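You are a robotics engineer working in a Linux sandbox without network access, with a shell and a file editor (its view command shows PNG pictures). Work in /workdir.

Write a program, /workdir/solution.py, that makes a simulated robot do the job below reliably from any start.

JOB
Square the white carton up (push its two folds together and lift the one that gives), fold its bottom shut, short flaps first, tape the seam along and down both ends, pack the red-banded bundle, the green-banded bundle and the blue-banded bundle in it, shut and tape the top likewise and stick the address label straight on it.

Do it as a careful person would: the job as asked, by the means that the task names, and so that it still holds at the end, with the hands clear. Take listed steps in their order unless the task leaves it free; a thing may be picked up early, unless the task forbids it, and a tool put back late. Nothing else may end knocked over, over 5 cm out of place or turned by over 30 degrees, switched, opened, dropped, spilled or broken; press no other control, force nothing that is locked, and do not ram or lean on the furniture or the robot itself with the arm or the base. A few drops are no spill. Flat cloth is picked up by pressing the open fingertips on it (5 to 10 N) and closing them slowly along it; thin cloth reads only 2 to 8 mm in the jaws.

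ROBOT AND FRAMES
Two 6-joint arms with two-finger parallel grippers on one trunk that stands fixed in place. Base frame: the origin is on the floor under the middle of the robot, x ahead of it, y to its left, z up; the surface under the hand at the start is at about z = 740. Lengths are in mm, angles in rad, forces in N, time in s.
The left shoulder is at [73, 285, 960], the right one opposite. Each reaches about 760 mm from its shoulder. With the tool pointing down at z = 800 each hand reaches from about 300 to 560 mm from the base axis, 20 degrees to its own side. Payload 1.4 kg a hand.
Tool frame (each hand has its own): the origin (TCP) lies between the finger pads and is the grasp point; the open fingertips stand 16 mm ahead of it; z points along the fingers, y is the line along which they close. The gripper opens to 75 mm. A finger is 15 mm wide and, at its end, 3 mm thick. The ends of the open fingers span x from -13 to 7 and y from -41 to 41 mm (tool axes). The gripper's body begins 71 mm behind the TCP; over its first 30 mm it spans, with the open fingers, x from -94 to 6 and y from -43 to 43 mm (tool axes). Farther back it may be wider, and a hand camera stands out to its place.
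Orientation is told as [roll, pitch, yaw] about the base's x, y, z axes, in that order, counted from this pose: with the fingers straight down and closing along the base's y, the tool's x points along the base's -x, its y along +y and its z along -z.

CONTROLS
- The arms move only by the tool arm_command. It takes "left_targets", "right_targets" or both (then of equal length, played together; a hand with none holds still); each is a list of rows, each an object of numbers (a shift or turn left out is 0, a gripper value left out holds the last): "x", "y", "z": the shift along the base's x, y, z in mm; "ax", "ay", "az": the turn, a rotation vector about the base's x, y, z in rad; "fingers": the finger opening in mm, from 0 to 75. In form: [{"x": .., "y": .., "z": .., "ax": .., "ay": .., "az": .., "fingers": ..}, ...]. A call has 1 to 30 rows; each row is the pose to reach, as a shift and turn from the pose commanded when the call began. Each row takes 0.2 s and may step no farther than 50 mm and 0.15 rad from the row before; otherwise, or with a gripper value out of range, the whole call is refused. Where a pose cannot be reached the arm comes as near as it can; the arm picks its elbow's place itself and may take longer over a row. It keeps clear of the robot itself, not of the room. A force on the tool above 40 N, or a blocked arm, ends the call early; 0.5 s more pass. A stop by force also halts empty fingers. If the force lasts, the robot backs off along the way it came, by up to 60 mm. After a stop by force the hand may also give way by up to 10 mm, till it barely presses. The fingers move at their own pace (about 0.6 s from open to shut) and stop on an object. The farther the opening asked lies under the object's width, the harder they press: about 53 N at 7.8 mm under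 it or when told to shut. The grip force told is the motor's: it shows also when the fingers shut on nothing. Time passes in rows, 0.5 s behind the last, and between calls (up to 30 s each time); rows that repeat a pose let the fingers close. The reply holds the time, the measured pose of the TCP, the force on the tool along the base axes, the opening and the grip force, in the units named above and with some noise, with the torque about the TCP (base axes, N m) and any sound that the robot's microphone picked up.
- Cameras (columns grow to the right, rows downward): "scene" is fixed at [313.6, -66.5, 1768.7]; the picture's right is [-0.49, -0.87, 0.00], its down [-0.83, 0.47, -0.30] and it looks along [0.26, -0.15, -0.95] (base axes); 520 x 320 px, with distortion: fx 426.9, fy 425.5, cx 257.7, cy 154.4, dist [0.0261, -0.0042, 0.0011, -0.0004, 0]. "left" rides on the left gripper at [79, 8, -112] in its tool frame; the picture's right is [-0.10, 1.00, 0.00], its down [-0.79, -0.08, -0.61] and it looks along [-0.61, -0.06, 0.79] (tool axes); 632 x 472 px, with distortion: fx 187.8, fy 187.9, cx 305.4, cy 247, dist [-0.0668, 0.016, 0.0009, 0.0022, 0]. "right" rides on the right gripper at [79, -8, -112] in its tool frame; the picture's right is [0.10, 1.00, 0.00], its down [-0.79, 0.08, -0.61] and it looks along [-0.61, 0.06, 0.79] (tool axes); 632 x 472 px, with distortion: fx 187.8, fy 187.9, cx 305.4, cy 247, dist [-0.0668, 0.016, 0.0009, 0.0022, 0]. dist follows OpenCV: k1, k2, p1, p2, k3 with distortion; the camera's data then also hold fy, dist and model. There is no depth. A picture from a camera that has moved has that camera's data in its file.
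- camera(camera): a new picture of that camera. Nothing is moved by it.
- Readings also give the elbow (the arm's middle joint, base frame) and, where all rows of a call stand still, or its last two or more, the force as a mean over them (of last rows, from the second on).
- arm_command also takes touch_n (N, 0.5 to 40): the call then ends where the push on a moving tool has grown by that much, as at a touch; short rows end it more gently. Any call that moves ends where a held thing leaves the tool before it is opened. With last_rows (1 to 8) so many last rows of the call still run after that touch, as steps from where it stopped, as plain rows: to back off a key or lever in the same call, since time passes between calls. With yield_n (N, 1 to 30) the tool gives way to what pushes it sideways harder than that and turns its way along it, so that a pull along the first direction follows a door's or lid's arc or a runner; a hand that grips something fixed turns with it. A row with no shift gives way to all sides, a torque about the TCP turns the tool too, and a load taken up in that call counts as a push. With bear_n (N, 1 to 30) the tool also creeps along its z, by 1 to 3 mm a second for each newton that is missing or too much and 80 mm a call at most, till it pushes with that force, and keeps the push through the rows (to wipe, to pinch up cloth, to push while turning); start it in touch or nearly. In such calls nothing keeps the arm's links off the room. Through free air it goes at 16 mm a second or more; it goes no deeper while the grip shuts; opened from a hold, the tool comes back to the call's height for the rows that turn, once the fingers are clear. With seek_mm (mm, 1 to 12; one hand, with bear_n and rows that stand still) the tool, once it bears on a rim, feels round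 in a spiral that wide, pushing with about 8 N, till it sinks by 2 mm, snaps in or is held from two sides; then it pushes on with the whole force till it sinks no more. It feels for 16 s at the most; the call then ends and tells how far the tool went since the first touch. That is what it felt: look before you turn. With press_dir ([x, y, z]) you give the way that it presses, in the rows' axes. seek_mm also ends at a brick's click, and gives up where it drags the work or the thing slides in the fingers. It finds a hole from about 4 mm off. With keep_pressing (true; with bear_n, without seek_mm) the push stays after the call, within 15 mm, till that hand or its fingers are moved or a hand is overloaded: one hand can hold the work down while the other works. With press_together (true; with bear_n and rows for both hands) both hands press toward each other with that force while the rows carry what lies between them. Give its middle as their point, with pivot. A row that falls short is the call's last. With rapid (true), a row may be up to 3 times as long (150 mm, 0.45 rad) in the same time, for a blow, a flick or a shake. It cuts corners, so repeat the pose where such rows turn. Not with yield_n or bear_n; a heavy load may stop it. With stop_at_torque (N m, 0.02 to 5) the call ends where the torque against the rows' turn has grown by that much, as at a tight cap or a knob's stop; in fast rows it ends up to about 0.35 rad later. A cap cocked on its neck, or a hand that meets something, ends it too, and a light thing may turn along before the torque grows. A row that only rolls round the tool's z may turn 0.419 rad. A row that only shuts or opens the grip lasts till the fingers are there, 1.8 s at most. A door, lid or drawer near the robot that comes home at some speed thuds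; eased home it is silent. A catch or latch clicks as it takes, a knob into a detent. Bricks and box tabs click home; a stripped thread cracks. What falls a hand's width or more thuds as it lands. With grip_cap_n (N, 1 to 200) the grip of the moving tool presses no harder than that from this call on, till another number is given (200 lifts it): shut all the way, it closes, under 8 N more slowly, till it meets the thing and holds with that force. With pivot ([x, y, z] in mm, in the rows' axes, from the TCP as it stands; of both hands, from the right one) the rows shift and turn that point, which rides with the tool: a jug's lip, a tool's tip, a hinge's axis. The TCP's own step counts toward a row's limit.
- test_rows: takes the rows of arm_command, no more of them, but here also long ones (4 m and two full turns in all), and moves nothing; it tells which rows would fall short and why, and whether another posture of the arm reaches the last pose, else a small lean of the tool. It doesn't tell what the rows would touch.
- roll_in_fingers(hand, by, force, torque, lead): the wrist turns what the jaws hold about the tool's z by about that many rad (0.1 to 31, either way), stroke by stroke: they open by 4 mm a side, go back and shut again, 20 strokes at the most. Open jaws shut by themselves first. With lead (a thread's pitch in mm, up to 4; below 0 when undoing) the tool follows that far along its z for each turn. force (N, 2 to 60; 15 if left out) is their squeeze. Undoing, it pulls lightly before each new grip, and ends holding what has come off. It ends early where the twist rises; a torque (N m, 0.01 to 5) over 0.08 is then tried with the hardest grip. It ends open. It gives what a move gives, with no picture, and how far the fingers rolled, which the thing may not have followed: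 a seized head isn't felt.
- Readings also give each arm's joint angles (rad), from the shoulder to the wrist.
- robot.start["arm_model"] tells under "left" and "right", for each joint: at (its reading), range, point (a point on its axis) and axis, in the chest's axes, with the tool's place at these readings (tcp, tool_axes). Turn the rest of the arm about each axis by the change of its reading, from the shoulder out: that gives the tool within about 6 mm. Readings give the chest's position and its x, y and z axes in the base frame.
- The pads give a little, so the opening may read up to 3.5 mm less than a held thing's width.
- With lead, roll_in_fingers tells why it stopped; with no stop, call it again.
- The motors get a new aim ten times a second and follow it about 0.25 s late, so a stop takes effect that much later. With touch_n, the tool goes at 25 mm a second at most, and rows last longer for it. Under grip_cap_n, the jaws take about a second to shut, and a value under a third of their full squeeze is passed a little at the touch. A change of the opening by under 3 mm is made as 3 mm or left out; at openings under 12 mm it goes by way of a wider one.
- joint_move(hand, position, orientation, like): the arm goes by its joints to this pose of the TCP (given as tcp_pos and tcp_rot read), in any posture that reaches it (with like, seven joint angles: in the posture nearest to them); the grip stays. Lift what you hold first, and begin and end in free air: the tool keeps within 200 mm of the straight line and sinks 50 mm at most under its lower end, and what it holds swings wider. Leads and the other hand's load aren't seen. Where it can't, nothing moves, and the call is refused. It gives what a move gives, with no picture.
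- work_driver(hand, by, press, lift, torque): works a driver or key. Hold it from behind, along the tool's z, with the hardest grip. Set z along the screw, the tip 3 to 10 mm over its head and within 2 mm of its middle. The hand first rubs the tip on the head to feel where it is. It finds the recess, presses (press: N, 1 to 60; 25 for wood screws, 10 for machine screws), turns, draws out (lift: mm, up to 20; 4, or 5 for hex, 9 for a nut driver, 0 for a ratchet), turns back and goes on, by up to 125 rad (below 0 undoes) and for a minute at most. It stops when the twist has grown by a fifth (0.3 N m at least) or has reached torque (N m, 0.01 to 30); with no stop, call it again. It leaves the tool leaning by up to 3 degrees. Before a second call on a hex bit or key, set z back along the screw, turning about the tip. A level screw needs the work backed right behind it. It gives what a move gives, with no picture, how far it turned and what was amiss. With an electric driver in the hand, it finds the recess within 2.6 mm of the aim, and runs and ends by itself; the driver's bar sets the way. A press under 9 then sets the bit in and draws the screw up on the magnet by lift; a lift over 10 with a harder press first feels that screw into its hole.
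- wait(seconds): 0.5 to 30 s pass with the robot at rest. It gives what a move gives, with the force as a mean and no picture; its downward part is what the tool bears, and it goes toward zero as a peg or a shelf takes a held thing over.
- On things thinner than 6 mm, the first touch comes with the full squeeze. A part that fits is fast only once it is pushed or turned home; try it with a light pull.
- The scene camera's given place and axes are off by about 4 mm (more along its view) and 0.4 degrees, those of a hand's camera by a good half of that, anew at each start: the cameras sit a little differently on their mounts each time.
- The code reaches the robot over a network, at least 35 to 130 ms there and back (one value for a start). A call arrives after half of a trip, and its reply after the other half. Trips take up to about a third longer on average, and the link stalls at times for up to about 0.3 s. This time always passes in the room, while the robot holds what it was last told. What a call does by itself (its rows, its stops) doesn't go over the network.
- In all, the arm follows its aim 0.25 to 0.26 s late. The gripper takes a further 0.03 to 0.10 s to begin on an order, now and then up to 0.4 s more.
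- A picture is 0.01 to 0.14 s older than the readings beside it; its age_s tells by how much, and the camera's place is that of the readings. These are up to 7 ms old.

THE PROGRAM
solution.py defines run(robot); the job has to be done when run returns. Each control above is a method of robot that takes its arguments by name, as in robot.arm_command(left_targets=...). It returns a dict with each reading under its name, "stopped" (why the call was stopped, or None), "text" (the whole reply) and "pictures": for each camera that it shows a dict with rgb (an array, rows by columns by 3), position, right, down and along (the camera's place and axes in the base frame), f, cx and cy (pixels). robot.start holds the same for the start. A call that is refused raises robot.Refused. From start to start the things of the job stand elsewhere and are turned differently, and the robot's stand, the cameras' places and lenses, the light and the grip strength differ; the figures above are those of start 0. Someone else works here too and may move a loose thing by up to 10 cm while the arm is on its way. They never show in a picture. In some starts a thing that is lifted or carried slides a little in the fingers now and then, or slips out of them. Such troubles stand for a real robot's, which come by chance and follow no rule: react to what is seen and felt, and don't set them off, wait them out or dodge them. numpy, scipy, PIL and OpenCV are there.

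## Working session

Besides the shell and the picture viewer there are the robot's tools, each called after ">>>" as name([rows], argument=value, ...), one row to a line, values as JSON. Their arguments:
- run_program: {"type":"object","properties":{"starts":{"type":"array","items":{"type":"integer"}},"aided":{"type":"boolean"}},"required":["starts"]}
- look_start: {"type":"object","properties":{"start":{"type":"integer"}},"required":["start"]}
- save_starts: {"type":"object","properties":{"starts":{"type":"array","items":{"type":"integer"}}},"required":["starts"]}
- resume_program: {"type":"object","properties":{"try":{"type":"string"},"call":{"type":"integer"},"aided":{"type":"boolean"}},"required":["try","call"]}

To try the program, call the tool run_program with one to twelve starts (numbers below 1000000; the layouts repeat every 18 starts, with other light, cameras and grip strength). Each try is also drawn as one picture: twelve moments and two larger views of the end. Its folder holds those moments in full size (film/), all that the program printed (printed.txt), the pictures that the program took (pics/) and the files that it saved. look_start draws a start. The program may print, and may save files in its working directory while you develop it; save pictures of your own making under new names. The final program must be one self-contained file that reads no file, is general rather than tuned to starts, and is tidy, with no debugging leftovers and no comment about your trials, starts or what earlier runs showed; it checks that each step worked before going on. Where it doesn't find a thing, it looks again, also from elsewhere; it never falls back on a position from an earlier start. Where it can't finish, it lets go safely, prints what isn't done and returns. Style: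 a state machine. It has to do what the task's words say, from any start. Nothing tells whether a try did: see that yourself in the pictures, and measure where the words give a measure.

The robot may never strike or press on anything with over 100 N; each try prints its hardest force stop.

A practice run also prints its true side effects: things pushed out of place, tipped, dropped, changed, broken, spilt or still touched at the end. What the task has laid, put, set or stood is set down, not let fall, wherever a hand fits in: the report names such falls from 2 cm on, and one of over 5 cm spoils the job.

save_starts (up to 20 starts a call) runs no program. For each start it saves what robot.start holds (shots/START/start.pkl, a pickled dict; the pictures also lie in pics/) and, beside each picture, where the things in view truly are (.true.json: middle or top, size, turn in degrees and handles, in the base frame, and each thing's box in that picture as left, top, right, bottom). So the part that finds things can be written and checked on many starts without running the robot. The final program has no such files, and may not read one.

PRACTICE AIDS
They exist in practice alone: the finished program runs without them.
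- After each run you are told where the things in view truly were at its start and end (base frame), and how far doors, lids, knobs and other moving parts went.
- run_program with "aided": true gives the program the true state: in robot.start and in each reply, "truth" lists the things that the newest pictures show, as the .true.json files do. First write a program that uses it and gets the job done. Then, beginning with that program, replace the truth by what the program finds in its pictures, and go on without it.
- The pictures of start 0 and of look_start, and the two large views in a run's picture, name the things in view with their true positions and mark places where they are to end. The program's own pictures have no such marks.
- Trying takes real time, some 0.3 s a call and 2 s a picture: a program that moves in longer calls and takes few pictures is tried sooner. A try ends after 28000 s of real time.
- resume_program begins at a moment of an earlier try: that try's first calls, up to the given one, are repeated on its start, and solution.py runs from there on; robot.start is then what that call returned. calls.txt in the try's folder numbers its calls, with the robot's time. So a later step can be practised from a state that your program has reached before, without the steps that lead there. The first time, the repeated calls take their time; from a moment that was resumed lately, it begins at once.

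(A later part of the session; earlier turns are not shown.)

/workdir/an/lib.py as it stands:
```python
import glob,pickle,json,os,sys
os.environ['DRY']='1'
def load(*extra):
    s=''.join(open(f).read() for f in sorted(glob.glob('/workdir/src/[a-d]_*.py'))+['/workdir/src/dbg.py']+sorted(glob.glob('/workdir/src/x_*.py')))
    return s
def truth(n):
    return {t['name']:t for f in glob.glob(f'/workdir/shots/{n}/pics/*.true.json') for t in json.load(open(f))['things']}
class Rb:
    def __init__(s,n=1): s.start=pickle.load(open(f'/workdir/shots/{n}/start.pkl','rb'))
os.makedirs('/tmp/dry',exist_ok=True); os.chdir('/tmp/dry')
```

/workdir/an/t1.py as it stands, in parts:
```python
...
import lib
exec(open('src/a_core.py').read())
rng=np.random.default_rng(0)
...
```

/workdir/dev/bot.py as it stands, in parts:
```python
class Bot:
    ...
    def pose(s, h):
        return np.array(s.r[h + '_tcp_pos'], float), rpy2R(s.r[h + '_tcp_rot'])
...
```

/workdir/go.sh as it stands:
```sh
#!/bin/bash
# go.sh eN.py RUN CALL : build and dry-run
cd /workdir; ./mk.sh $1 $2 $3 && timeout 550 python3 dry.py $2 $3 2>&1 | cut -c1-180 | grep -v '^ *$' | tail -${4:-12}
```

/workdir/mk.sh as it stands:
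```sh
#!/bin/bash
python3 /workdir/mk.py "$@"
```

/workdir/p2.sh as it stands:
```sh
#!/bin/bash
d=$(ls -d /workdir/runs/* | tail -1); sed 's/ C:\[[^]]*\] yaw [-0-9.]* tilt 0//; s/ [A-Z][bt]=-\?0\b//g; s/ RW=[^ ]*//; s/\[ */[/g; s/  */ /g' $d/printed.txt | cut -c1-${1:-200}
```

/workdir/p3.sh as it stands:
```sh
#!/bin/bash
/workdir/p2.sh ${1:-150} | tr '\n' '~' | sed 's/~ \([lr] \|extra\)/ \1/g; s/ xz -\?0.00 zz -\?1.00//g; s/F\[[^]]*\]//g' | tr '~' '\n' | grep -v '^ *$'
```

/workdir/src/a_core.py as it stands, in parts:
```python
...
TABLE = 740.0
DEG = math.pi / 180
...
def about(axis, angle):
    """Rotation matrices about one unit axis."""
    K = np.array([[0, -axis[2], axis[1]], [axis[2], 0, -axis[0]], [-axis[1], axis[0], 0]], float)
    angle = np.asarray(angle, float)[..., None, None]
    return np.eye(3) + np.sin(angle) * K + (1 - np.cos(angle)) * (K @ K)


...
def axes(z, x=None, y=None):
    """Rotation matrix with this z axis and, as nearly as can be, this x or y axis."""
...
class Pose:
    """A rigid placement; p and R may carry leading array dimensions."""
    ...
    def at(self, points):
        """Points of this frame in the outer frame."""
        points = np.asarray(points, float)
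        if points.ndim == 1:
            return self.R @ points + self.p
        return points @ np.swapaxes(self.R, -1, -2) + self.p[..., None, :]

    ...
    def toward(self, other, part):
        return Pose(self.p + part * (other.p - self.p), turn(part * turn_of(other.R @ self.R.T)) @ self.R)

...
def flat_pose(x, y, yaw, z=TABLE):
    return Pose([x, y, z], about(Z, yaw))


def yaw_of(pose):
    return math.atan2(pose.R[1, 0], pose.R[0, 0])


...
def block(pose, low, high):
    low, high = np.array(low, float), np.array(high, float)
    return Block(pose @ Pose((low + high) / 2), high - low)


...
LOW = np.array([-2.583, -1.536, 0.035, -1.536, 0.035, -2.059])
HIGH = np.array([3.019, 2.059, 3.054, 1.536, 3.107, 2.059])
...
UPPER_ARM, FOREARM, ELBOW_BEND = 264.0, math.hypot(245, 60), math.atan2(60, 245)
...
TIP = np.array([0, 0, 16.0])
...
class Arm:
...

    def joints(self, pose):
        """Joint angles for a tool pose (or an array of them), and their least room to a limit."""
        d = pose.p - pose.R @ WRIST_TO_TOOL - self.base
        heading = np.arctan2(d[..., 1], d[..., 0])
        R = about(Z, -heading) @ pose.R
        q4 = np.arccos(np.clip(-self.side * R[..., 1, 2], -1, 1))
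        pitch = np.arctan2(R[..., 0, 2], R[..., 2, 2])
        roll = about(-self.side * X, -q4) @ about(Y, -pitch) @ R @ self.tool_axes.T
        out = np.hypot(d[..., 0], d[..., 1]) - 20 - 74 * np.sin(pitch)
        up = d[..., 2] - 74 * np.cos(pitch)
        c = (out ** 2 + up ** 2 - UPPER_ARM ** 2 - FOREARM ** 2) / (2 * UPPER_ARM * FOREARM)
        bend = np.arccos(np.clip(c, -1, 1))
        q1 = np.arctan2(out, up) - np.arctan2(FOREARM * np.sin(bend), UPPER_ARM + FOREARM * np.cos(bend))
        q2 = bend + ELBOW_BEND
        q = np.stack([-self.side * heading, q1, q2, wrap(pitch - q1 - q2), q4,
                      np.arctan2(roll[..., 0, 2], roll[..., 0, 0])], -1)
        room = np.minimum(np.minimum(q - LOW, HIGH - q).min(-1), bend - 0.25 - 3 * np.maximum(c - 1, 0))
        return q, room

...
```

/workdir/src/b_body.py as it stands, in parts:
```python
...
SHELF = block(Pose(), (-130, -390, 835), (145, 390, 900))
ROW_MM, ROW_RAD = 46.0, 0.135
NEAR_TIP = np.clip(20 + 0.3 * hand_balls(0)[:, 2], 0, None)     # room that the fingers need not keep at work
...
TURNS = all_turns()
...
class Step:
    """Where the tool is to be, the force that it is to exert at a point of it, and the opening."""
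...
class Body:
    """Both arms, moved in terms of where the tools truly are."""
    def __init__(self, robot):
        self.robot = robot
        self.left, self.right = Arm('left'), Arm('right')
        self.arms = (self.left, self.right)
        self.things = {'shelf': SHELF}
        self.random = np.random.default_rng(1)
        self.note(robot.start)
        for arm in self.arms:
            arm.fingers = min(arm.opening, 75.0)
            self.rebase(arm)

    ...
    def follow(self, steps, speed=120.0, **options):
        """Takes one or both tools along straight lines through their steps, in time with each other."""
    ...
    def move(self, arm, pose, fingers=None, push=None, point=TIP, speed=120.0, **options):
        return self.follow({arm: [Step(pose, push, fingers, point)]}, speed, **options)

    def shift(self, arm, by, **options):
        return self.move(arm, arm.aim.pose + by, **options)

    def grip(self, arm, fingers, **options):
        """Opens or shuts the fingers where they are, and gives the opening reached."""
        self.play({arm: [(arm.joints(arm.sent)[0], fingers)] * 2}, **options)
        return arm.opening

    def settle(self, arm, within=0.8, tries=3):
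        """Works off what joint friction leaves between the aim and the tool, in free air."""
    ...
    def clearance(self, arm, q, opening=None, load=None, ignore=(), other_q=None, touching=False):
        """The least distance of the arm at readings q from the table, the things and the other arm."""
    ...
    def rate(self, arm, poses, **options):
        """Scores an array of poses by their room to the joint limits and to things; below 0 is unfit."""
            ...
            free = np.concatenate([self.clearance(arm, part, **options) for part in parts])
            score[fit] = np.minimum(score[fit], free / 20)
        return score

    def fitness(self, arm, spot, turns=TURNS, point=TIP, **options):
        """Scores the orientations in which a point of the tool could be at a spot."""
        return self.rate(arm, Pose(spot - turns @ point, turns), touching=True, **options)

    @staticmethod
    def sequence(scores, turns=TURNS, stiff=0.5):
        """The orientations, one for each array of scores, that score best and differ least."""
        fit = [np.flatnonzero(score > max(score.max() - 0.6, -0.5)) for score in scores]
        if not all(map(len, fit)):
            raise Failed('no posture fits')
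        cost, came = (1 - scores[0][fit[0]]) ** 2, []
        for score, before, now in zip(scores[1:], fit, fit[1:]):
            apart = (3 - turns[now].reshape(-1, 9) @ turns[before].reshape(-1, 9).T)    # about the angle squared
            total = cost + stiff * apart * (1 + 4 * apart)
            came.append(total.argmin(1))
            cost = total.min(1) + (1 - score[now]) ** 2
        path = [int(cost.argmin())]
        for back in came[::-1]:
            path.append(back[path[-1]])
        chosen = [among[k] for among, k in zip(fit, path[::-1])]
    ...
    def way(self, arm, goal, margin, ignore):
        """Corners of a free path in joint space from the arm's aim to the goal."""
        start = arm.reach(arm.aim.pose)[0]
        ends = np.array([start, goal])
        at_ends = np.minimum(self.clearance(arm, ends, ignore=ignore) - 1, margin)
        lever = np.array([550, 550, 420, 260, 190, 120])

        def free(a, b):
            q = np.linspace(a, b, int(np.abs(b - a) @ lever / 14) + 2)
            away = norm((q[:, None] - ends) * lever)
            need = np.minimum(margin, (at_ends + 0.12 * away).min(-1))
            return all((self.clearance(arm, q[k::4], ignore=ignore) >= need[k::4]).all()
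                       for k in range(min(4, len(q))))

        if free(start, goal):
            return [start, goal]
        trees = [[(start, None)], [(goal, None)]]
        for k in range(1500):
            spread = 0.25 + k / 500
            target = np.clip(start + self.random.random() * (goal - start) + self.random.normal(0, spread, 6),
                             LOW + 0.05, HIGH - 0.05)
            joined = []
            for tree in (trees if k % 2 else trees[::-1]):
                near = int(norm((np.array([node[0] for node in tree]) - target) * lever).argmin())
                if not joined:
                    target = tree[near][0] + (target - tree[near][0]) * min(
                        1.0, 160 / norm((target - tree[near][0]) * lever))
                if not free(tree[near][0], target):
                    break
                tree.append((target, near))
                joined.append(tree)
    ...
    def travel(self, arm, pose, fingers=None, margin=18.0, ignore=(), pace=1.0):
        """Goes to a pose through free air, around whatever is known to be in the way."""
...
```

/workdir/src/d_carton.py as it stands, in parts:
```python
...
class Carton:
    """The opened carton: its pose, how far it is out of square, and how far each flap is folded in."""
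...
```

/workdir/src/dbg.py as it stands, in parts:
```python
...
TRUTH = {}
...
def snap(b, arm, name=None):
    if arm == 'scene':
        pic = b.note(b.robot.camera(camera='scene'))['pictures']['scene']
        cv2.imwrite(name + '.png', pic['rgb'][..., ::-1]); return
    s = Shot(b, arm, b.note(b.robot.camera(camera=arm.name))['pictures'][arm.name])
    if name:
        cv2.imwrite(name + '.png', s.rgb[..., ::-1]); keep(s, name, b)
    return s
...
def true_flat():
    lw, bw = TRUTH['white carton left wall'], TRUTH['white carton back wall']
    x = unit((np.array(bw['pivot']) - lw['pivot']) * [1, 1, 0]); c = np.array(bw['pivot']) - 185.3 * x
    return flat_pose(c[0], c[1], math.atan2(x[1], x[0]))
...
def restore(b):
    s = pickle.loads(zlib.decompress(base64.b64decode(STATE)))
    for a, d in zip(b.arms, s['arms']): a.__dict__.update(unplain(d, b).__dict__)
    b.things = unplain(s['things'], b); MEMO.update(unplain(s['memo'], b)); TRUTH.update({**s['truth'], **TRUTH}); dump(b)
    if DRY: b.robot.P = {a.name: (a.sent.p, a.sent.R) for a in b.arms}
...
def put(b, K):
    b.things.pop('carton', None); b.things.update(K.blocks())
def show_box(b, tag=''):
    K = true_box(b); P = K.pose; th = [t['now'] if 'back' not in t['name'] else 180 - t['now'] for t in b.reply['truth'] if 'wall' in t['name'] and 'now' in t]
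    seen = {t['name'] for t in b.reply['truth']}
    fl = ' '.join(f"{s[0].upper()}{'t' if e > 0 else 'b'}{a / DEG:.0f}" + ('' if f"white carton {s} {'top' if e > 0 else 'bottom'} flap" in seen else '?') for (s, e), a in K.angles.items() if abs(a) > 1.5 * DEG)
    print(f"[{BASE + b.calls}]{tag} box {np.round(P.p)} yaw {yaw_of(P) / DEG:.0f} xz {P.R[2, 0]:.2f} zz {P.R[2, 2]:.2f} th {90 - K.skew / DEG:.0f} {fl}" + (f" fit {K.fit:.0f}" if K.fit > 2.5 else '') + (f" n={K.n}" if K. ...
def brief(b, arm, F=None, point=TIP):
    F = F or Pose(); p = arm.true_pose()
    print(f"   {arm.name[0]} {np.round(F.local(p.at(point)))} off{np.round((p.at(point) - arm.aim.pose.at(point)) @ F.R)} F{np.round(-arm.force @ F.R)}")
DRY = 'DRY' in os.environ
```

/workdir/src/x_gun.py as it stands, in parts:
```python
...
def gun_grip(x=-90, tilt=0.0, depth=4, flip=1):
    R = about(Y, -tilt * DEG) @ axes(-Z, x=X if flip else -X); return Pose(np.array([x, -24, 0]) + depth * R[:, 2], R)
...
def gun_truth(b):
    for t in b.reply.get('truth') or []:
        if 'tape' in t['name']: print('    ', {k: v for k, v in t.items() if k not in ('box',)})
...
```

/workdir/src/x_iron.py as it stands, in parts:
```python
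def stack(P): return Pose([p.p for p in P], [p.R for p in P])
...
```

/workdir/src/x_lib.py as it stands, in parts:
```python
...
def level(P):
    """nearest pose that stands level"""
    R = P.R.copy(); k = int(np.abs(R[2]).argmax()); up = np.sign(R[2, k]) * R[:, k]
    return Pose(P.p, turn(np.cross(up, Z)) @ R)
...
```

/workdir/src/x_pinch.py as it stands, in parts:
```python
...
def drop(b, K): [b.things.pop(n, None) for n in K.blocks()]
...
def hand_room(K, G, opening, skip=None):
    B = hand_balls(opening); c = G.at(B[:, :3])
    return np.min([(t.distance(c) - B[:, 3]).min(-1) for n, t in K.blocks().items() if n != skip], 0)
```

View /workdir/v/a.png

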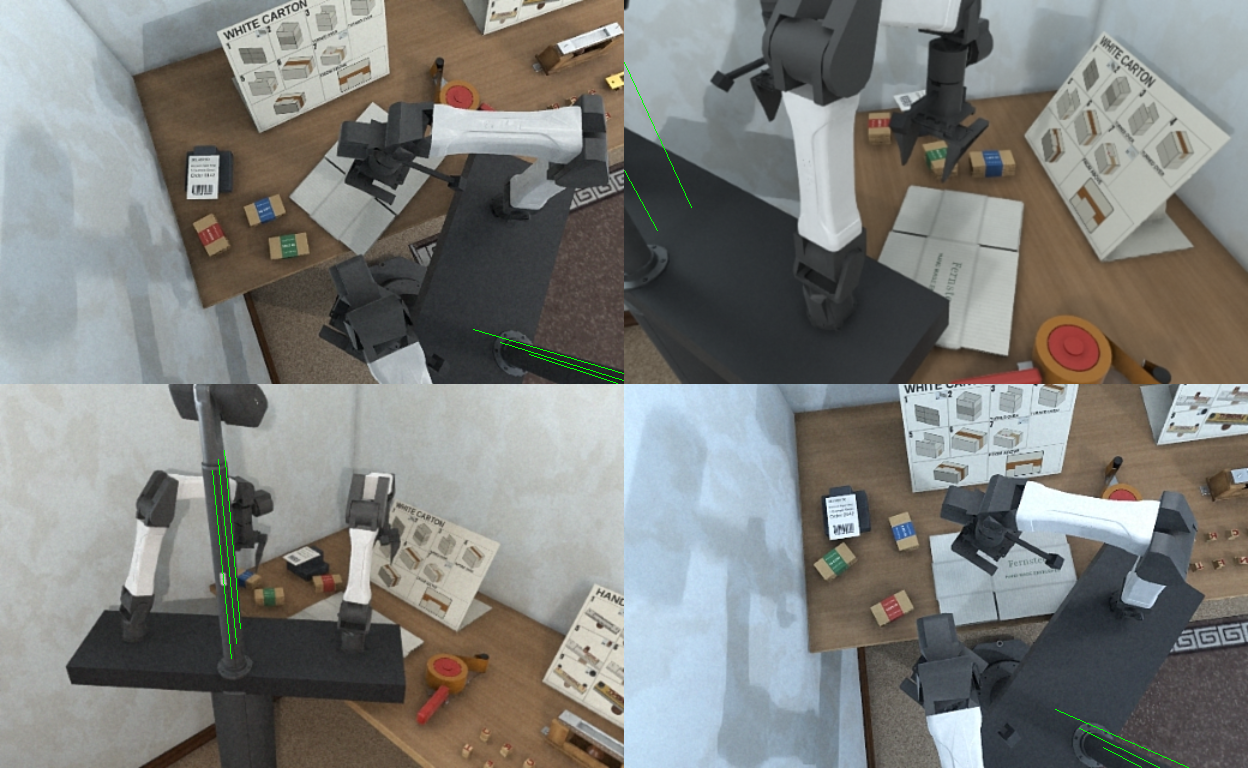

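```bash
cd /workdir; grep -l lathe runs/*/printed.txt; for f in $(grep -l '^lathe' runs/*/printed.txt); do echo $f; grep -v '^ *$' $f | tr '\n' '~' | sed 's/~   \([lr] \)/ \1/g; s/  */ /g' | tr '~' '\n' | cut -c1-230 | head -16; done; grep -l lathe src/e*.py | xargs -I{} sh -c 'echo {}; cat {}' | cut -c1-220
```

```text
runs/036_start1/printed.txt
runs/037_start1/printed.txt
runs/036_start1/printed.txt
[84] box [ 462. -101. 819.] yaw -118 xz -0.04 zz -0.03 th 78 Lb30 Fb-4
lathe 0.4614799027809209 (-25, 180) 1.0 [-0.79 0.5 0.36] [-0.64 -0.59 0.5 ]
[88]near box [ 466. -108. 818.] yaw -120 xz -0.05 zz -0.03 th 77 Lb30 Fb-5
[89] box [ 470. -109. 825.] yaw -114 xz 0.04 zz -0.00 th 85 Lb30 l [513. 1. 822.] off[-3. -1. 3.] F[-2. -8. -1.] r [ 419. -205. 829.] off[11. -1. 10.] F[5. 7. 1.]
[90] box [ 468. -110. 905.] yaw -114 xz 0.09 zz -0.04 th 83 Lb30 l [511. 0. 895.] off[ -5. -1. -10.] F[-4. -6. 4.] r [ 418. -206. 915.] off[11. -2. 10.] F[2. 6. 2.]
[91] box [ 421. -101. 803.] yaw -80 xz -0.14 zz -0.02 th 53 Lb15 Ft2 l [469. -65. 926.] off[-16. -29. 21.] F[-4. 1. 0.] r [ 434. -231. 914.] off[-11. 33. 9.] F[ 2. -0. -0.]
[92] box [ 421. -101. 803.] yaw -80 xz -0.14 zz -0.02 th 53 Lb15 Ft2 l [470. -65. 889.] off[-15. -30. 24.] F[ 0. 0. -1.] r [ 435. -232. 877.] off[-10. 32. 11.] F[-0. 1. -2.]
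[93] box [ 421. -102. 803.] yaw -80 xz -0.14 zz -0.02 th 52 Lb15 Ft2 l [485. -36. 872.] off[0. 0. 5.] F[ 4. -0. 0.] r [ 446. -265. 868.] off[ 2. -1. 0.] F[ 2. -2. -0.]
[94]done box [ 421. -102. 803.] yaw -80 xz -0.14 zz -0.02 th 52 Lb15 Ft2
runs/037_start1/printed.txt
[84] box [ 462. -101. 819.] yaw -118 xz -0.04 zz -0.03 th 78 Lb30 Fb-4
lathe 0.4614799027809209 (-25, 180) 1.0 [-0.79 0.5 0.36] [-0.64 -0.59 0.5 ]
[88]near box [ 466. -108. 819.] yaw -120 xz -0.05 zz -0.03 th 77 Lb30 Fb-5
[89] box [ 469. -109. 823.] yaw -116 xz 0.02 zz -0.00 th 83 Lb30 l [-119. -2. -7.] off[ 1. -4. -1.] F[ 7. -1. -1.] r [109. -1. -4.] off[-3. -8. 9.] F[-8. 2. 1.]
[90] box [ 467. -110. 904.] yaw -115 xz 0.09 zz -0.03 th 83 Lb30 l [-119. -0. -6.] off[ 2. 11. -3.] F[ 8. -3. -2.] r [108. -1. -4.] off[ -2. -11. 11.] F[-5. -3. -0.]
[91] box [ 464. -118. 903.] yaw -112 xz 0.10 zz -0.31 th 82 Lb30 Fb-2 l [-120. 3. -7.] off[ 2. 16. -3.] F[ 9. -1. 0.] r [107. -0. -1.] off[ -1. -12. 6.] F[-9. -2. 4.]
[92] box [ 462. -127. 904.] yaw -109 xz 0.10 zz -0.53 th 82 Lb30 Fb-2 l [-120. 4. -6.] off[ 4. 16. -1.] F[ 8. -1. -1.] r [107. -0. 2.] off[ 0. -13. 4.] F[-6. -2. 3.]
[93] box [ 460. -134. 904.] yaw -107 xz 0.10 zz -0.74 th 81 Lb30 Fb-2 l [-121. 4. -5.] off[ 3. 17. 1.] F[ 6. -3. 0.] r [106. -1. 5.] off[ -0. -10. 0.] F[-6. -2. 1.]
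[94] box [ 434. -108. 845.] yaw -92 xz 0.16 zz 0.02 th 55 Lb15 Fb-2? l [-46. -85. 40.] off[ 31. -12. -20.] F[0. 0. 3.] r [122. -52. -5.] off[-24. -14. -8.] F[ 1. -0. 3.]
[95] box [ 438. -107. 803.] yaw -87 xz -0.14 zz -0.02 th 53 Lb14 Ft2 Fb-2? l [ -65. -116. 30.] off[ 24. -24. -23.] F[-1. -1. -4.] r [ 100. -128. -17.] off[-32. -6. -8.] F[-0. 0. 0.]
[96] box [ 438. -107. 803.] yaw -87 xz -0.14 zz -0.02 th 53 Lb14 Ft2 Fb-2? l [ -58. -117. 29.] off[ 24. -24. -19.] F[2. 1. 3.] r [ 107. -127. -13.] off[-34. -4. -10.] F[ 0. -0. 1.]
[97] box [ 438. -107. 803.] yaw -87 xz -0.14 zz -0.02 th 53 Lb14 Ft2 Fb-2? l [-51. -81. 31.] off[ 26. -27. -17.] F[ 1. 1. -1.] r [113. -90. -11.] off[-34. -6. -9.] F[-0. 1. 0.]
[98] box [ 438. -109. 801.] yaw -87 xz -0.14 zz -0.02 th 51 Lb14 Ft2 Fb-2? l [-80. -63. 51.] off[ 1. -6. 2.] F[-0. 0. -0.] r [145. -88. -1.] off[1. 0. 1.] F[ 1. -2. 0.]
[99]done box [ 438. -109. 801.] yaw -87 xz -0.14 zz -0.02 th 51 Lb14 Ft2 Fb-2?
src/e28.py
def run(robot):
    b = Body(robot); restore(b); K = show_box(b); K.pose = level(K.pose)
    goal = Pose([465, -150, TABLE + 127.5], about(Z, -100 * DEG) @ about(X, math.pi))
    lathe(b, K, goal, -90 * DEG, np.zeros(3)); snap(b, 'scene', 's1'); snap(b, b.left, 'l1'); print(' ' * 2500)
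```

```bash
cd /workdir; cat an/lay.py | cut -c1-260; ls an v | tr '\n' ' '; python3 - <<'EOF'
import json,glob
T={t['name']:t for f in glob.glob('/workdir/shots/1/pics/*.true.json') for t in json.load(open(f))['things']}
for k,v in T.items():
    if 'flap' not in k: print({a:b for a,b in v.items() if a!='box'})
EOF
```

```text
exec(open('/workdir/an/lib.py').read()); exec(load())
for n in range(18):
    T=truth(n); o=f'{n:2} '
    for k,t in sorted(T.items()):
        if 'carton' in k and 'leaflet' not in k and 'back wall' not in k: continue
        c=t.get('centre',t.get('top'))
        o+=f"{k.split()[0][:5] if 'carton' not in k or 'leaflet' in k else 'C'}({c[0]:.0f},{c[1]:.0f},{t.get('yaw',0):.0f}) "
    print(o)
print(truth(1).keys())
an: blk.py cal1.pkl cal1.py cal2.py cal3.py fr.py fr2.py g1.py g2.py g3.py ga.py lay.py lib.py maps.py mast.py near.py p1.py p2.py p3.py p4.py pk.py probe.py probe2.py probe3.py t1.py t2.py t3.py t4.py t5.py t6.py thr.py tri.py work.py work2.py  v: a.png b.png c__start1.png c__start7.png c_start11.png c_start25.png scenes0.png scenes1.png {'name': 'red-banded bundle', 'centre': [689.0, 39.0, 757.0], 'size': [98.0, 55.0, 34.0], 'yaw': 144.0, 'tilt': 0, 'foot_top_z': [740.0, 774.0]}
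{'name': 'white carton inside', 'top': [359.0, -190.0, 818.0], 'size': [208.0, 138.0], 'yaw': -107.0}
{'name': 'green-banded bundle', 'centre': [497.0, -15.0, 757.0], 'size': [98.0, 55.0, 34.0], 'yaw': 33.0, 'tilt': 0, 'foot_top_z': [740.0, 774.0]}
{'name': 'blue-banded bundle', 'centre': [592.0, -75.0, 757.0], 'size': [98.0, 55.0, 34.0], 'yaw': -135.0, 'tilt': 0, 'foot_top_z': [740.0, 774.0]}
{'name': 'address label', 'centre': [763.0, -82.0, 815.0], 'size': [76.0, 114.0, 0.0], 'yaw': -155.0, 'tilt': 0, 'foot_top_z': [814.0, 816.0]}
{'name': 'white carton left wall', 'centre': [412.0, -169.0, 748.0], 'moves': 'turns', 'axis': [-0.96, 0.29, 0.0], 'pivot': [391.0, -241.0, 749.0], 'now': 2.0, 'shut_open': [90.0, 0.0]}
{'name': 'white carton back wall', 'centre': [359.0, -346.0, 751.0], 'moves': 'turns', 'axis': [-0.96, 0.29, 0.0], 'pivot': [328.0, -452.0, 749.0], 'now': 178.0, 'shut_open': [90.0, 0.0]}
{'name': 'red tape gun', 'centre': [199.0, -571.0, 769.0], 'size': [307.0, 125.0, 58.0], 'yaw': -15.0, 'tilt': 0, 'foot_top_z': [740.0, 798.0], 'handles': [[104.0, -564.0, 769.0]]}
{'name': 'carton leaflet', 'centre': [647.0, -493.0, 873.0], 'size': [420.0, 193.0, 265.0], 'yaw': -129.0, 'tilt': 0, 'foot_top_z': [740.0, 1005.0]}
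```

```bash
cd /workdir; cat > an/maps2.py <<'EOF'
exec(open('/workdir/an/lib.py').read()); exec(load())
S = 0.3; x0, x1, y0, y1 = -50, 1000, -800, 400
gx, gy = np.meshgrid(np.arange(x1, x0, -1 / S), np.arange(y1, y0, -1 / S), indexing='ij'); G = np.stack([gx, gy, 740 + 0 * gx], -1)
def px(P): P = np.array(P, float); return np.int32(np.stack([(y1 - P[..., 1]) * S, (x1 - P[..., 0]) * S], -1))
ims = []
for n in range(18):
    p = Rb(n).start['pictures']['scene']; R = axes(p['along'], x=np.array(p['right'])); l = (G - p['position']) @ R; u, v = l[..., 0] / l[..., 2], l[..., 1] / l[..., 2]; k = 1 + p['dist'][0] * (u * u + v * v)
    im = cv2.remap(p['rgb'][..., ::-1].copy(), np.float32(p['f'] * u * k + p['cx']), np.float32(p['fy'] * v * k + p['cy']), cv2.INTER_LINEAR)
    T = truth(n); TRUTH.clear(); TRUTH.update(T)
    def rect(P, a, b, c): cv2.polylines(im, [px(P.at([[-a, -b, 0], [a, -b, 0], [a, b, 0], [-a, b, 0]]))], True, c, 1)
    for k, t in T.items():
        if 'size' in t and 'centre' in t: rect(flat_pose(*t['centre'][:2], t['yaw'] * DEG), t['size'][0] / 2, t['size'][1] / 2, (0, 255, 255))
    t = T.get('white carton inside')
    try: C = true_flat(); rect(C, 185, 127, (0, 255, 0)); cv2.circle(im, tuple(px(C.at([-185, 0, 0]))), 3, (0, 255, 0), -1); print(n, np.round(C.p[:2]), round(yaw_of(C) / DEG), end='; ')
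    except KeyError: print(n, 'no flat', t and (t['top'], t['yaw']), end='; ')
    rect(flat_pose(450, -130, 90 * DEG), 113, 78, (255, 0, 255)); rect(flat_pose(7, 0, 0), 138, 390, (255, 0, 0))
    for s in (1, -1): cv2.circle(im, tuple(px([60, 300 * s, 0])), int(560 * S), (255, 200, 0), 1)
    cv2.putText(im, str(n), (4, 16), 0, 0.6, (0, 0, 255), 2); ims.append(im)
for k in (0, 1): cv2.imwrite(f'/workdir/v/m{k}.png', np.vstack([np.hstack(ims[9 * k + i:9 * k + i + 3]) for i in (0, 3, 6)]))
EOF
python3 an/maps2.py
```

```text
0 [ 411. -357.] -173; 1 [ 381. -274.] -107; 2 [ 316. -342.] -160; 3 [ 296. -371.] -97; 4 [ 333. -414.] -137; 5 [ 284. -126.] -144; 6 [ 258. -300.] -135; 7 [ 363. -184.] -138; 8 [ 209. -270.] -129; 9 [ 324. -227.] -135; 10 [ 310. -337.] -122; 11 [ 316. -161.] -137; 12 [ 321. -271.] -121; 13 [ 280. -288.] -134; 14 [ 258. -300.] -135; 15 [ 294. -336.] -135; 16 [ 289. -362.] -124; 17 [ 354. -357.] -117; 
```

View /workdir/v/m0.png

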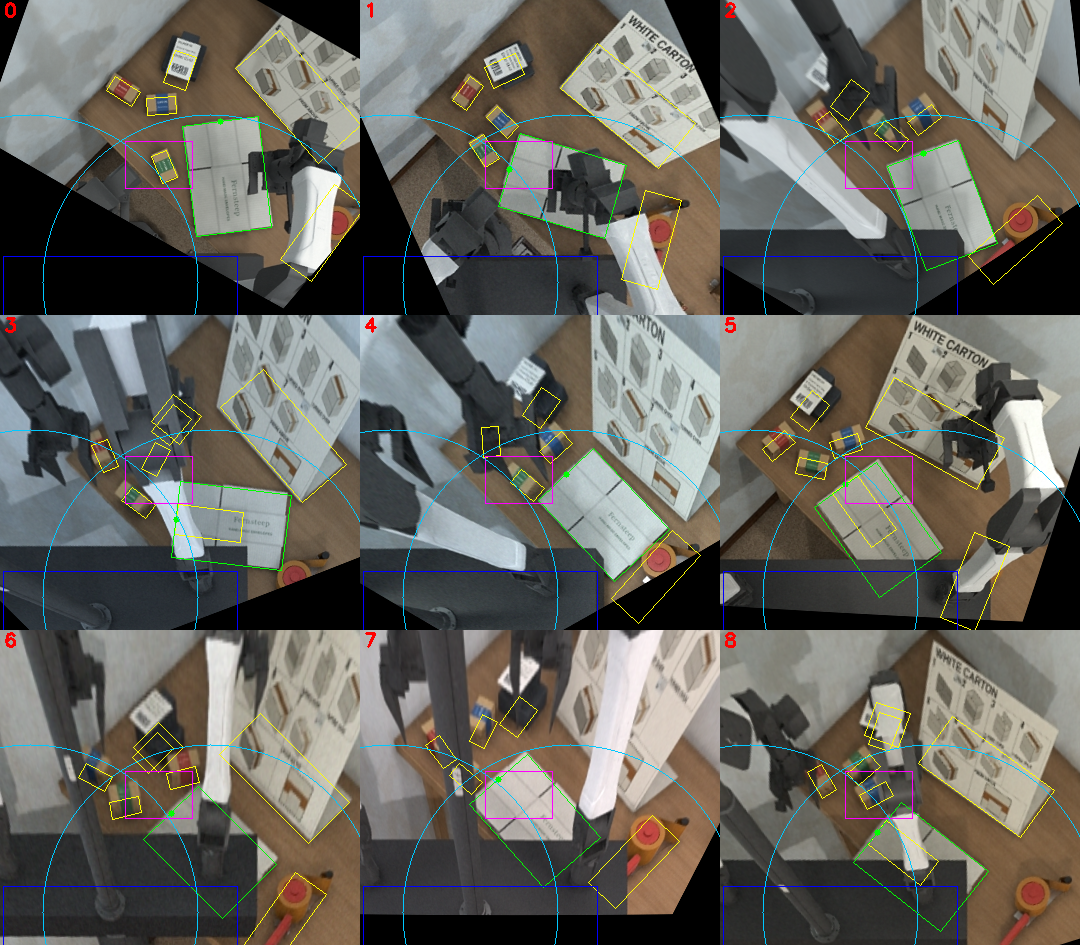

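View /workdir/v/m1.png

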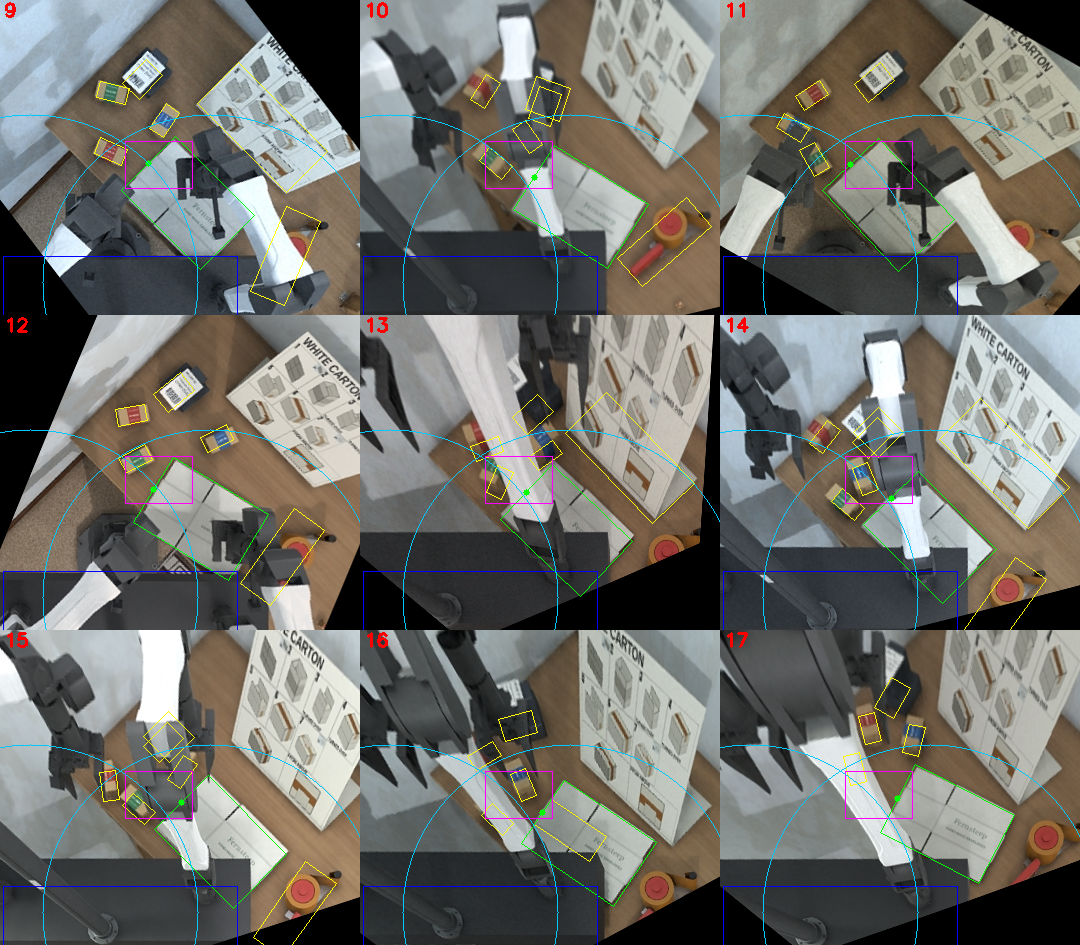

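```bash
cd /workdir; python3 - <<'EOF'
p='src/b_body.py'; s=open(p).read()
s=s.replace("ROW_MM, ROW_RAD","MAST = block(Pose(), (-125, -45, 900), (-35, 45, 1800))\nROW_MM, ROW_RAD",1)
s=s.replace("self.things = {'shelf': SHELF}","self.things = {'shelf': SHELF, 'mast': MAST}")
s=s.replace('''            return all((self.clearance(arm, q[k::4], ignore=ignore) >= need[k::4]).all()
                       for k in range(min(4, len(q))))
''','''            return (arm.outreach(q) >= least_out).all() and all(
                (self.clearance(arm, q[k::4], ignore=ignore) >= need[k::4]).all() for k in range(min(4, len(q))))
''')
s=s.replace("        lever = np.array([550, 550, 420, 260, 190, 120])\n","        lever = np.array([550, 550, 420, 260, 190, 120])\n        least_out = min(arm.outreach(ends).min() - 20, 110)\n")
s=s.replace('''                             LOW + 0.05, HIGH - 0.05)
''','''                             LOW + 0.05, HIGH - 0.05)
            target[0] = np.clip(target[0], ends[:, 0].min() - 0.5, ends[:, 0].max() + 0.5)
''')
open(p,'w').write(s)
p='src/a_core.py'; s=open(p).read()
s=s.replace('''    def joints(self, pose):''','''    @staticmethod
    def outreach(q):
        """How far the wrist's crossing lies in front of the arm's first axis; 0 for an elbow near straight."""
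        upper, fore = q[..., 1], q[..., 1] + q[..., 2] - ELBOW_BEND
        out = 20 + UPPER_ARM * np.sin(upper) + FOREARM * np.sin(fore) + 74 * np.sin(q[..., 1:4].sum(-1))
        return out * (fore - upper > 0.2)

    def joints(self, pose):''')
open(p,'w').write(s)
EOF
cat > src/x_flip.py <<'EOF'
def flip(b, K, goal, squeeze=6.0, height=12.0):
    L, R = b.left, b.right; sx = np.sign(K.pose.R[1, 0]); spot = height * Z; corners = np.array([(0, y, z) for y in (-78, 78) for z in (-54, 128)]) - spot
    def path(way):
        start, end, out = K.pose @ Pose(spot), goal @ Pose(spot, about(X, -way * math.pi)), []
        for part in np.r_[0, np.linspace(0, 1, 13), 1]:
            P = start.toward(end, part) @ Pose(R=about(X, way * part * math.pi)); P.p[2] = TABLE - (corners @ P.R[2]).min(); out.append(P)
        for k in range(1, 14): out[k] = out[k] + (22 if k < 13 else 15) * Z
        return stack(out)
    drop(b, K); opts = []
    for way in (1, -1):
        P = path(way)
        for r in range(0, 360, 10):
            for lean in (0, 10, -10):
                Rm = about(X, r * DEG) @ axes(-sx * X, y=Y) @ about(Y, lean * DEG); g = Pose(sx * 113 * X - Rm @ TIP, Rm)
                opts.append((b.rate(L, P @ g, opening=40, ignore=('arm',)).min() - abs(lean) / 60, way, r, lean, g))
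    score, way, r, lean, g = max(opts, key=lambda o: o[0]); P = path(way); ts = sx * P.R[:, :, 0]; ends = P.p - 115 * ts
    sr = np.min([b.fitness(R, e, opening=0, ignore=('arm',)) for e in ends[[0, 4, 7, 10, 14]]], 0) - 2 * np.clip(0.85 - TURNS[:, :, 2] @ ts[7], 0, None)
    sr -= np.clip(10 - hand_room(Carton(Pose(ends[0] + 117 * ts[0], P.R[0])), Pose(ends[0] - TURNS @ TIP - 10 * ts[0], TURNS), 0), 0, None) / 10
    T = TURNS[sr.argmax()]; print('flip', round(score, 2), way, r, lean, round(sr.max(), 2), T[:, 2], T[:, 0]); put(b, K)
    def step(k, F, gap=0): return {L: Step(P[k] @ g + gap * ts[k], -F * ts[k], 40), R: Step(Pose(ends[k] - gap * ts[k] - T @ TIP, T), F * ts[k], 0)}
    def go(*steps, speed=70): b.follow({a: [s[a] for s in steps] for a in b.arms}, speed); F = show_box(b).pose; brief(b, L, F); brief(b, R, F)
    for a in (R, L): b.travel(a, step(0, 0, 20)[a].pose, step(0, 0)[a].fingers); b.settle(a)
    go(step(0, 0, 2), speed=40); go(step(0, 3), speed=40); go(step(0, squeeze), speed=40); go(step(1, squeeze))
    for k in range(2, 14, 2): go(step(k, squeeze), step(k + 1, squeeze))
    go(step(14, squeeze), speed=40); go(step(14, 0), speed=40); go(step(14, 0, 30))
    if DRY: K = K.at(goal); put(b, K); return K
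    return show_box(b, 'done')
EOF
cat > src/e56.py <<'EOF'
def run(robot):
    b = Body(robot); restore(b); L, R = b.left, b.right; b.things['mast'] = MAST
    K = show_box(b); K.pose = level(K.pose)
    G = flat_pose(199, -571, -15 * DEG, 769) @ Pose([31.4, 6.2, 0]); P = G @ Pose([-6, -3, 0]) @ gun_grip(-80, 0); b.travel(R, P + 50 * Z, pace=0.8); b.settle(R); b.move(R, P + 1 * Z, speed=40); R.weight = (0, TIP); b.move(R, P); b.grip(R, 70); R.load = np.zeros((0, 4)); b.shift(R, 80 * Z); gun_truth(b)
    b.things['red tape gun'] = block(G, (-195, -70, -29), (125, 57, 29))
    K = flip(b, K, flat_pose(450, -140, -90 * DEG, TABLE + 53.5)); snap(b, L, 'l0'); snap(b, R, 'r0')
    print(' ' * 2500)
EOF
./go.sh e56.py 071 273 60 | cut -c1-150 | grep -v '^   [lr] ' | head
```

```text
state of call 270
[273] box [ 449. -177.  865.] yaw -96 xz -0.01 zz -1.00 th 87 Lb90 Rb90 Fb90 Bb90
     {'name': 'red tape gun', 'centre': [484.0, 118.0, 965.0], 'size': [307.0, 125.0, 58.0], 'yaw': -96.0, 'tilt': 91, 'foot_top_z': [834.0, 1095.0], 
flip -0.11 -1 270 10 1.0 [ 0.45  0.86 -0.24] [-0.89  0.44 -0.12]
Traceback (most recent call last):
  File "/workdir/dry.py", line 45, in <module>
    runpy.run_path('/workdir/solution.py')['run'](Mock(st))
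    ~~~~~~~~~~~~~~~~~~~~~~~~~~~~~~~~~~~~~~~~~~~~~^^^^^^^^^^
  File "/workdir/solution.py", line 1185, in run
    K = flip(b, K, flat_pose(450, -140, -90 * DEG, TABLE + 53.5)); snap(b, L, 'l0'); snap(b, R, 'r0')
```

```bash
cd /workdir; ./go.sh e56.py 071 273 3 | cut -c1-150; sed -i 's/    def step(k, F, gap=0)/    if DRY: drop(b, K); [why(b, L, P[k] @ g, opening=40) for k in (0, 4, 7, 10, 14)]; put(b, K)\n    def step(k, F, gap=0)/' src/x_flip.py; ./go.sh e56.py 071 273 60 | grep why
```

```text
state of call 270
  File "/workdir/solution.py", line 517, in travel
    raise Failed(f'the {arm.name} arm cannot reach {np.round(pose.p)}')
<run_path>.Failed: the left arm cannot reach [462. -29. 856.]
why left {'room': 0.01, 'base': 71} [ 0.5   1.03  2.05 -1.53  0.56 -1.5 ]
why left {'room': 0.48, 'base': 88} [ 0.47  0.65  2.08 -0.92  0.52 -0.94]
why left {'room': 0.35, 'base': 19} [ 0.41  0.82  1.85 -0.64  0.39 -0.37]
why left {'room': 0.2, 'base': 53} [ 0.36  0.92  1.61 -0.42  0.23  0.32]
why left {'room': 0.11, 'green-banded bundle': 14, 'base': 21} [ 0.33  1.36  1.44 -1.24  0.14  1.64]
```

```bash
cd /workdir; python3 - <<'EOF'
p='src/x_flip.py'; s=open(p).read()
i=s.index("    drop(b, K); opts = []"); j=s.index("    sr = np.min(")
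s=s[:i]+'''    drop(b, K); opts = []; leans = np.arange(-30, 31, 7.5) * DEG
    for way in (1, -1):
        P = path(way)
        for r in range(0, 360, 15):
            turns = about(X, r * DEG) @ axes(-sx * X, y=Y) @ about(Y, leans); G = Pose((sx * (113 + 9 * np.abs(np.sin(leans))))[:, None] * X - turns @ (TIP - 3 * X), turns)
            scores = b.rate(L, P[:, None] @ G, opening=40, ignore=('arm',)) - np.abs(leans) / 3
            if scores.max(1).min() > -0.3: chosen, worst = ridge(scores); opts.append((worst, way, r, G[chosen], leans[chosen]))
    score, way, r, G, lean = max(opts, key=lambda o: o[0]); lean = np.round(lean / DEG); P = path(way); ts = sx * P.R[:, :, 0]; ends = P.p - 115 * ts
'''+s[j:]
s=s.replace("P[k] @ g","P[k] @ G[k]")
s='''def ridge(scores):
    """One column for each row, next to the last row's, such that the scores stay high; and the lowest of them."""
    cost, came, columns = 0.0, [], np.arange(scores.shape[1])
    moves = np.abs(columns[:, None] - columns)
    for row in scores:
        total = cost + np.where(moves > 1, 1e9, 0.02 * moves)
        came.append(total.argmin(1))
        cost = total.min(1) + (1 - row) ** 4
    path = [int(cost.argmin())]
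    for back in came[:0:-1]:
        path.append(back[path[-1]])
    return path[::-1], scores[np.arange(len(path)), path[::-1]].min()
'''+s
open(p,'w').write(s)
EOF
./go.sh e56.py 071 273 60 | cut -c1-170 | grep -v '^   [lr] \|box' | head
```

```text
state of call 270
     {'name': 'red tape gun', 'centre': [484.0, 118.0, 965.0], 'size': [307.0, 125.0, 58.0], 'yaw': -96.0, 'tilt': 91, 'foot_top_z': [834.0, 1095.0], 'handles': [[494.0, 
flip 0.77 1 60 [-15. -15.  -7.   0.   0.   0.   7.  15.  15.  15.  15.  15.  15.  22.  22.] 1.0 [ 0.45  0.86 -0.24] [-0.89  0.44 -0.12]
why left {'room': 0.13, 'base': 48} [ 0.41  1.05  1.78 -1.01  0.53  1.93]
why left {'room': 0.25, 'base': 104} [ 0.38  1.03  1.63 -1.1   0.29  1.38]
why left {'room': 0.26, 'base': 31} [ 0.39  0.93  1.5  -0.    0.29 -0.24]
why left {'room': 0.48, 'base': 52} [ 0.43  0.65  1.99 -0.56  0.52 -0.66]
why left {'room': 0.15, 'base': 21} [ 0.53  0.9   2.3  -1.39  0.88 -1.17]
```

>>> resume_program(try="071_start1", call=273, aided=true)

```text
start 1: the program ran to its end; ended at 532 s after 32 calls; force stops 0; side effects: none; picture: runs/072_start1/film.png
truly, at the start (base frame, mm): red-banded bundle middle [689.0, 39.0, 757.0], turned 144.0 degrees; white carton inside top [359.0, -190.0, 818.0], turned -107.0 degrees; green-banded bundle middle [497.0, -15.0, 757.0], turned 33.0 degrees; blue-banded bundle middle [592.0, -75.0, 757.0], turned -135.0 degrees; address label middle [763.0, -82.0, 815.0], turned -155.0 degrees; white carton left bottom flap middle [331.0, -145.0, 748.0], turned to 0.0 degrees (shut 90.0, open 0.0); white carton front bottom flap middle [317.0, -177.0, 742.0], turned to 0.0 degrees (shut 90.0, open 0.0); white carton left wall middle [412.0, -169.0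, 748.0], turned to 2.0 degrees (shut 90.0, open 0.0); white carton back bottom flap middle [274.0, -321.0, 751.0], turned to 0.0 degrees (shut 90.0, open 0.0); white carton back wall middle [359.0, -346.0, 751.0], turned to 178.0 degrees (shut 90.0, open 0.0); white carton left top flap middle [494.0, -193.0, 748.0], turned to 0.0 degrees (shut 90.0, open 0.0); white carton front top flap middle [487.0, -228.0, 742.0], turned to 0.0 degrees (shut 90.0, open 0.0); white carton back top flap middle [444.0, -372.0, 751.0], turned to 0.0 degrees (shut 90.0, open 0.0); red tape gun middle [199.0, -571.0, 769.0], turned -15.0 degrees; carton leaflet middle [647.0, -493.0, 873.0], turned -129.0 degrees
truly, at the end (base frame, mm): white carton middle [520.0, -148.0, 792.0], turned -94.0 degrees; red-banded bundle middle [722.0, 73.0, 757.0], turned 138.0 degrees; white carton inside top [443.0, -142.0, 748.0], turned -94.0 degrees; green-banded bundle middle [615.0, 103.0, 757.0], turned 42.0 degrees; blue-banded bundle middle [664.0, 22.0, 757.0], turned -132.0 degrees; address label middle [763.0, -82.0, 815.0], turned -155.0 degrees; white carton left wall middle [452.0, -34.0, 793.0], turned to 87.4 degrees (shut 90.0, open 0.0); white carton right wall middle [435.0, -257.0, 793.0], turned to 87.4 degrees (shut 90.0, open 0.0); white carton right top flap middle [435.0, -257.0, 878.0], turned to 0.1 degrees (shut 90.0, open 0.0); white carton left top flap middle [452.0, -35.0, 878.0], turned to 1.1 degrees (shut 90.0, open 0.0); white carton left bottom flap middle [450.0, -72.0, 746.0], turned to 89.7 degrees (shut 90.0, open 0.0); white carton right bottom flap middle [436.0, -219.0, 746.0], turned to 89.7 degrees (shut 90.0, open 0.0); white carton front bottom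 flap middle [482.0, -145.0, 742.0], turned to 89.9 degrees (shut 90.0, open 0.0); white carton back wall middle [366.0, -143.0, 793.0], turned to 92.6 degrees (shut 90.0, open 0.0); white carton back bottom flap middle [404.0, -146.0, 742.0], turned to 89.7 degrees (shut 90.0, open 0.0); white carton front top flap middle [520.0, -148.0, 881.0], turned to 1.3 degrees (shut 90.0, open 0.0)
truly, parts that move: white carton left bottom flap turns from 90 (shut) to 0 (open) degrees: 0 at the start, 0 to 89.7 on the way, 89.7 at the end; white carton front bottom flap turns from 90 (shut) to 0 (open) degrees: 0 at the start, 0 to 90 on the way, 89.9 at the end; white carton left wall turns from 90 (shut) to 0 (open) degrees: 2 at the start, 2 to 87.4 on the way, 87.4 at the end; white carton back bottom flap turns from 90 (shut) to 0 (open) degrees: 0 at the start, 0 to 89.8 on the way, 89.7 at the end; white carton back wall turns from 90 (shut) to 0 (open) degrees: 178 at the start, 92.6 to 178 on the way, 92.6 at the end; white carton left top flap turns from 90 (shut) to 0 (open) degrees: 0 at the start, 0 to 1.1 on the way, 1.1 at the end; white carton front top flap turns from 90 (shut) to 0 (open) degrees: 0 at the start, -0.1 to 1.3 on the way, 1.3 at the end; white carton back top flap turns from 90 (shut) to 0 (open) degrees: 0 at the start, 0 to 0.6 on the way, 0.6 at the end
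```

```bash
cd /workdir; ./p3.sh | cut -c1-200
```

```text
[273] box [449. -177. 865.] yaw -96 th 87 Lb90 Rb90 Fb90 Bb90
 {'name': 'red tape gun', 'centre': [188.0, -576.0, 769.0], 'size': [307.0, 125.0, 58.0], 'yaw': -15.0, 'tilt': 0, 'foot_top_z': [740.0, 798.0], 'hand
flip 0.78 1 60 [-15. -15. -7. 0. 0. 0. 7. 15. 15. 15. 15. 15. 15. 22. 22.] 1.0 [0.45 0.86 -0.24] [-0.89 0.44 -0.12]
[291] box [449. -179. 866.] yaw -96 th 87 Lb90 Rb90 Fb90 Bb90 l [-118. 4. 9.] off[0. 2. 0.]  r [117. 1. 12.] off[1. 1. 3.] 
[292] box [448. -182. 866.] yaw -96 th 87 Lb90 Rb90 Fb90 Bb90 l [-118. 4. 7.] off[1. 3. -1.]  r [109. 2. 10.] off[-1. 2. 1.] 
[293] box [448. -182. 866.] yaw -95 th 87 Lb90 Rb90 Fb90 Bb90 fit 3 l [-118. 4. 7.] off[2. 3. -1.]  r [109. 3. 10.] off[-1. 1. 0.] 
[294] box [448. -182. 883.] yaw -96 th 87 Lb90 Rb90 Fb90 Bb90 l [-118. 4. 8.] off[2. 3. 5.]  r [109. 3. 10.] off[-1. 2. 5.] 
[295] box [443. -178. 909.] yaw -94 xz 0.02 zz -0.87 th 87 Lb90 Rb90 Fb90 Bb90 l [-116. 3. 7.] off[4. 5. -1.]  r [109. 5. 14.] off[1. 2. 4.] 
[296] box [438. -171. 893.] yaw -93 xz 0.07 zz -0.53 th 87 Lb90 Rb90 Fb90 Bb90 l [-117. 2. 6.] off[3. 10. -3.]  r [108. 7. 15.] off[1. 1. 0.] 
[297] box [436. -163. 844.] yaw -95 xz 0.08 zz -0.16 th 87 Lb90 Rb90 Fb90 Bb90 l [-118. 0. 6.] off[4. 4. -2.]  r [109. 10. 14.] off[0. 0. -3.] 
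[298] box [436. -157. 858.] yaw -95 xz 0.07 zz 0.28 th 87 Lb90 Rb90 Fb90 Bb90 l [-118. -3. 6.] off[3. 4. -4.]  r [109. 12. 13.] off[-0. 3. -5.] 
[299] box [439. -152. 853.] yaw -96 xz 0.07 zz 0.71 th 87 Lb90 Rb90 Fb90 Bb90 l [-119. -6. 6.] off[3. 1. -4.]  r [109. 13. 11.] off[0. -2. -1.] 
[300] box [443. -145. 814.] yaw -96 xz 0.04 zz 0.97 th 87 Lb90 Rb90 Fb90 Bb90 fit 3 l [-120. -8. 9.] off[3. -3. -0.]  r [109. 14. 7.] off[1. -3. -0.] 
[301] box [442. -145. 800.] yaw -95 xz 0.01 zz 1.00 th 87 Lb90 Rb90 Fb90 Bb90 fit 3 l [-120. -6. 8.] off[4. -6. 2.]  r [109. 14. 6.] off[1. -3. 0.] 
[302] box [443. -146. 794.] yaw -94 th 87 Lb90 Rb90 Fb90 Bb90 fit 3 l [-120. -4. 11.] off[3. -4. 0.]  r [110. 12. 11.] off[1. -2. -1.] 
[303] box [443. -146. 794.] yaw -94 th 87 Lb90 Rb90 Fb90 Bb90 fit 3 l [-150. -6. 10.] off[3. -3. -2.]  r [140. 14. 13.] off[1. -3. 0.] 
[303]done box [443. -146. 794.] yaw -94 th 87 Lb90 Rb90 Fb90 Bb90 fit 3
```

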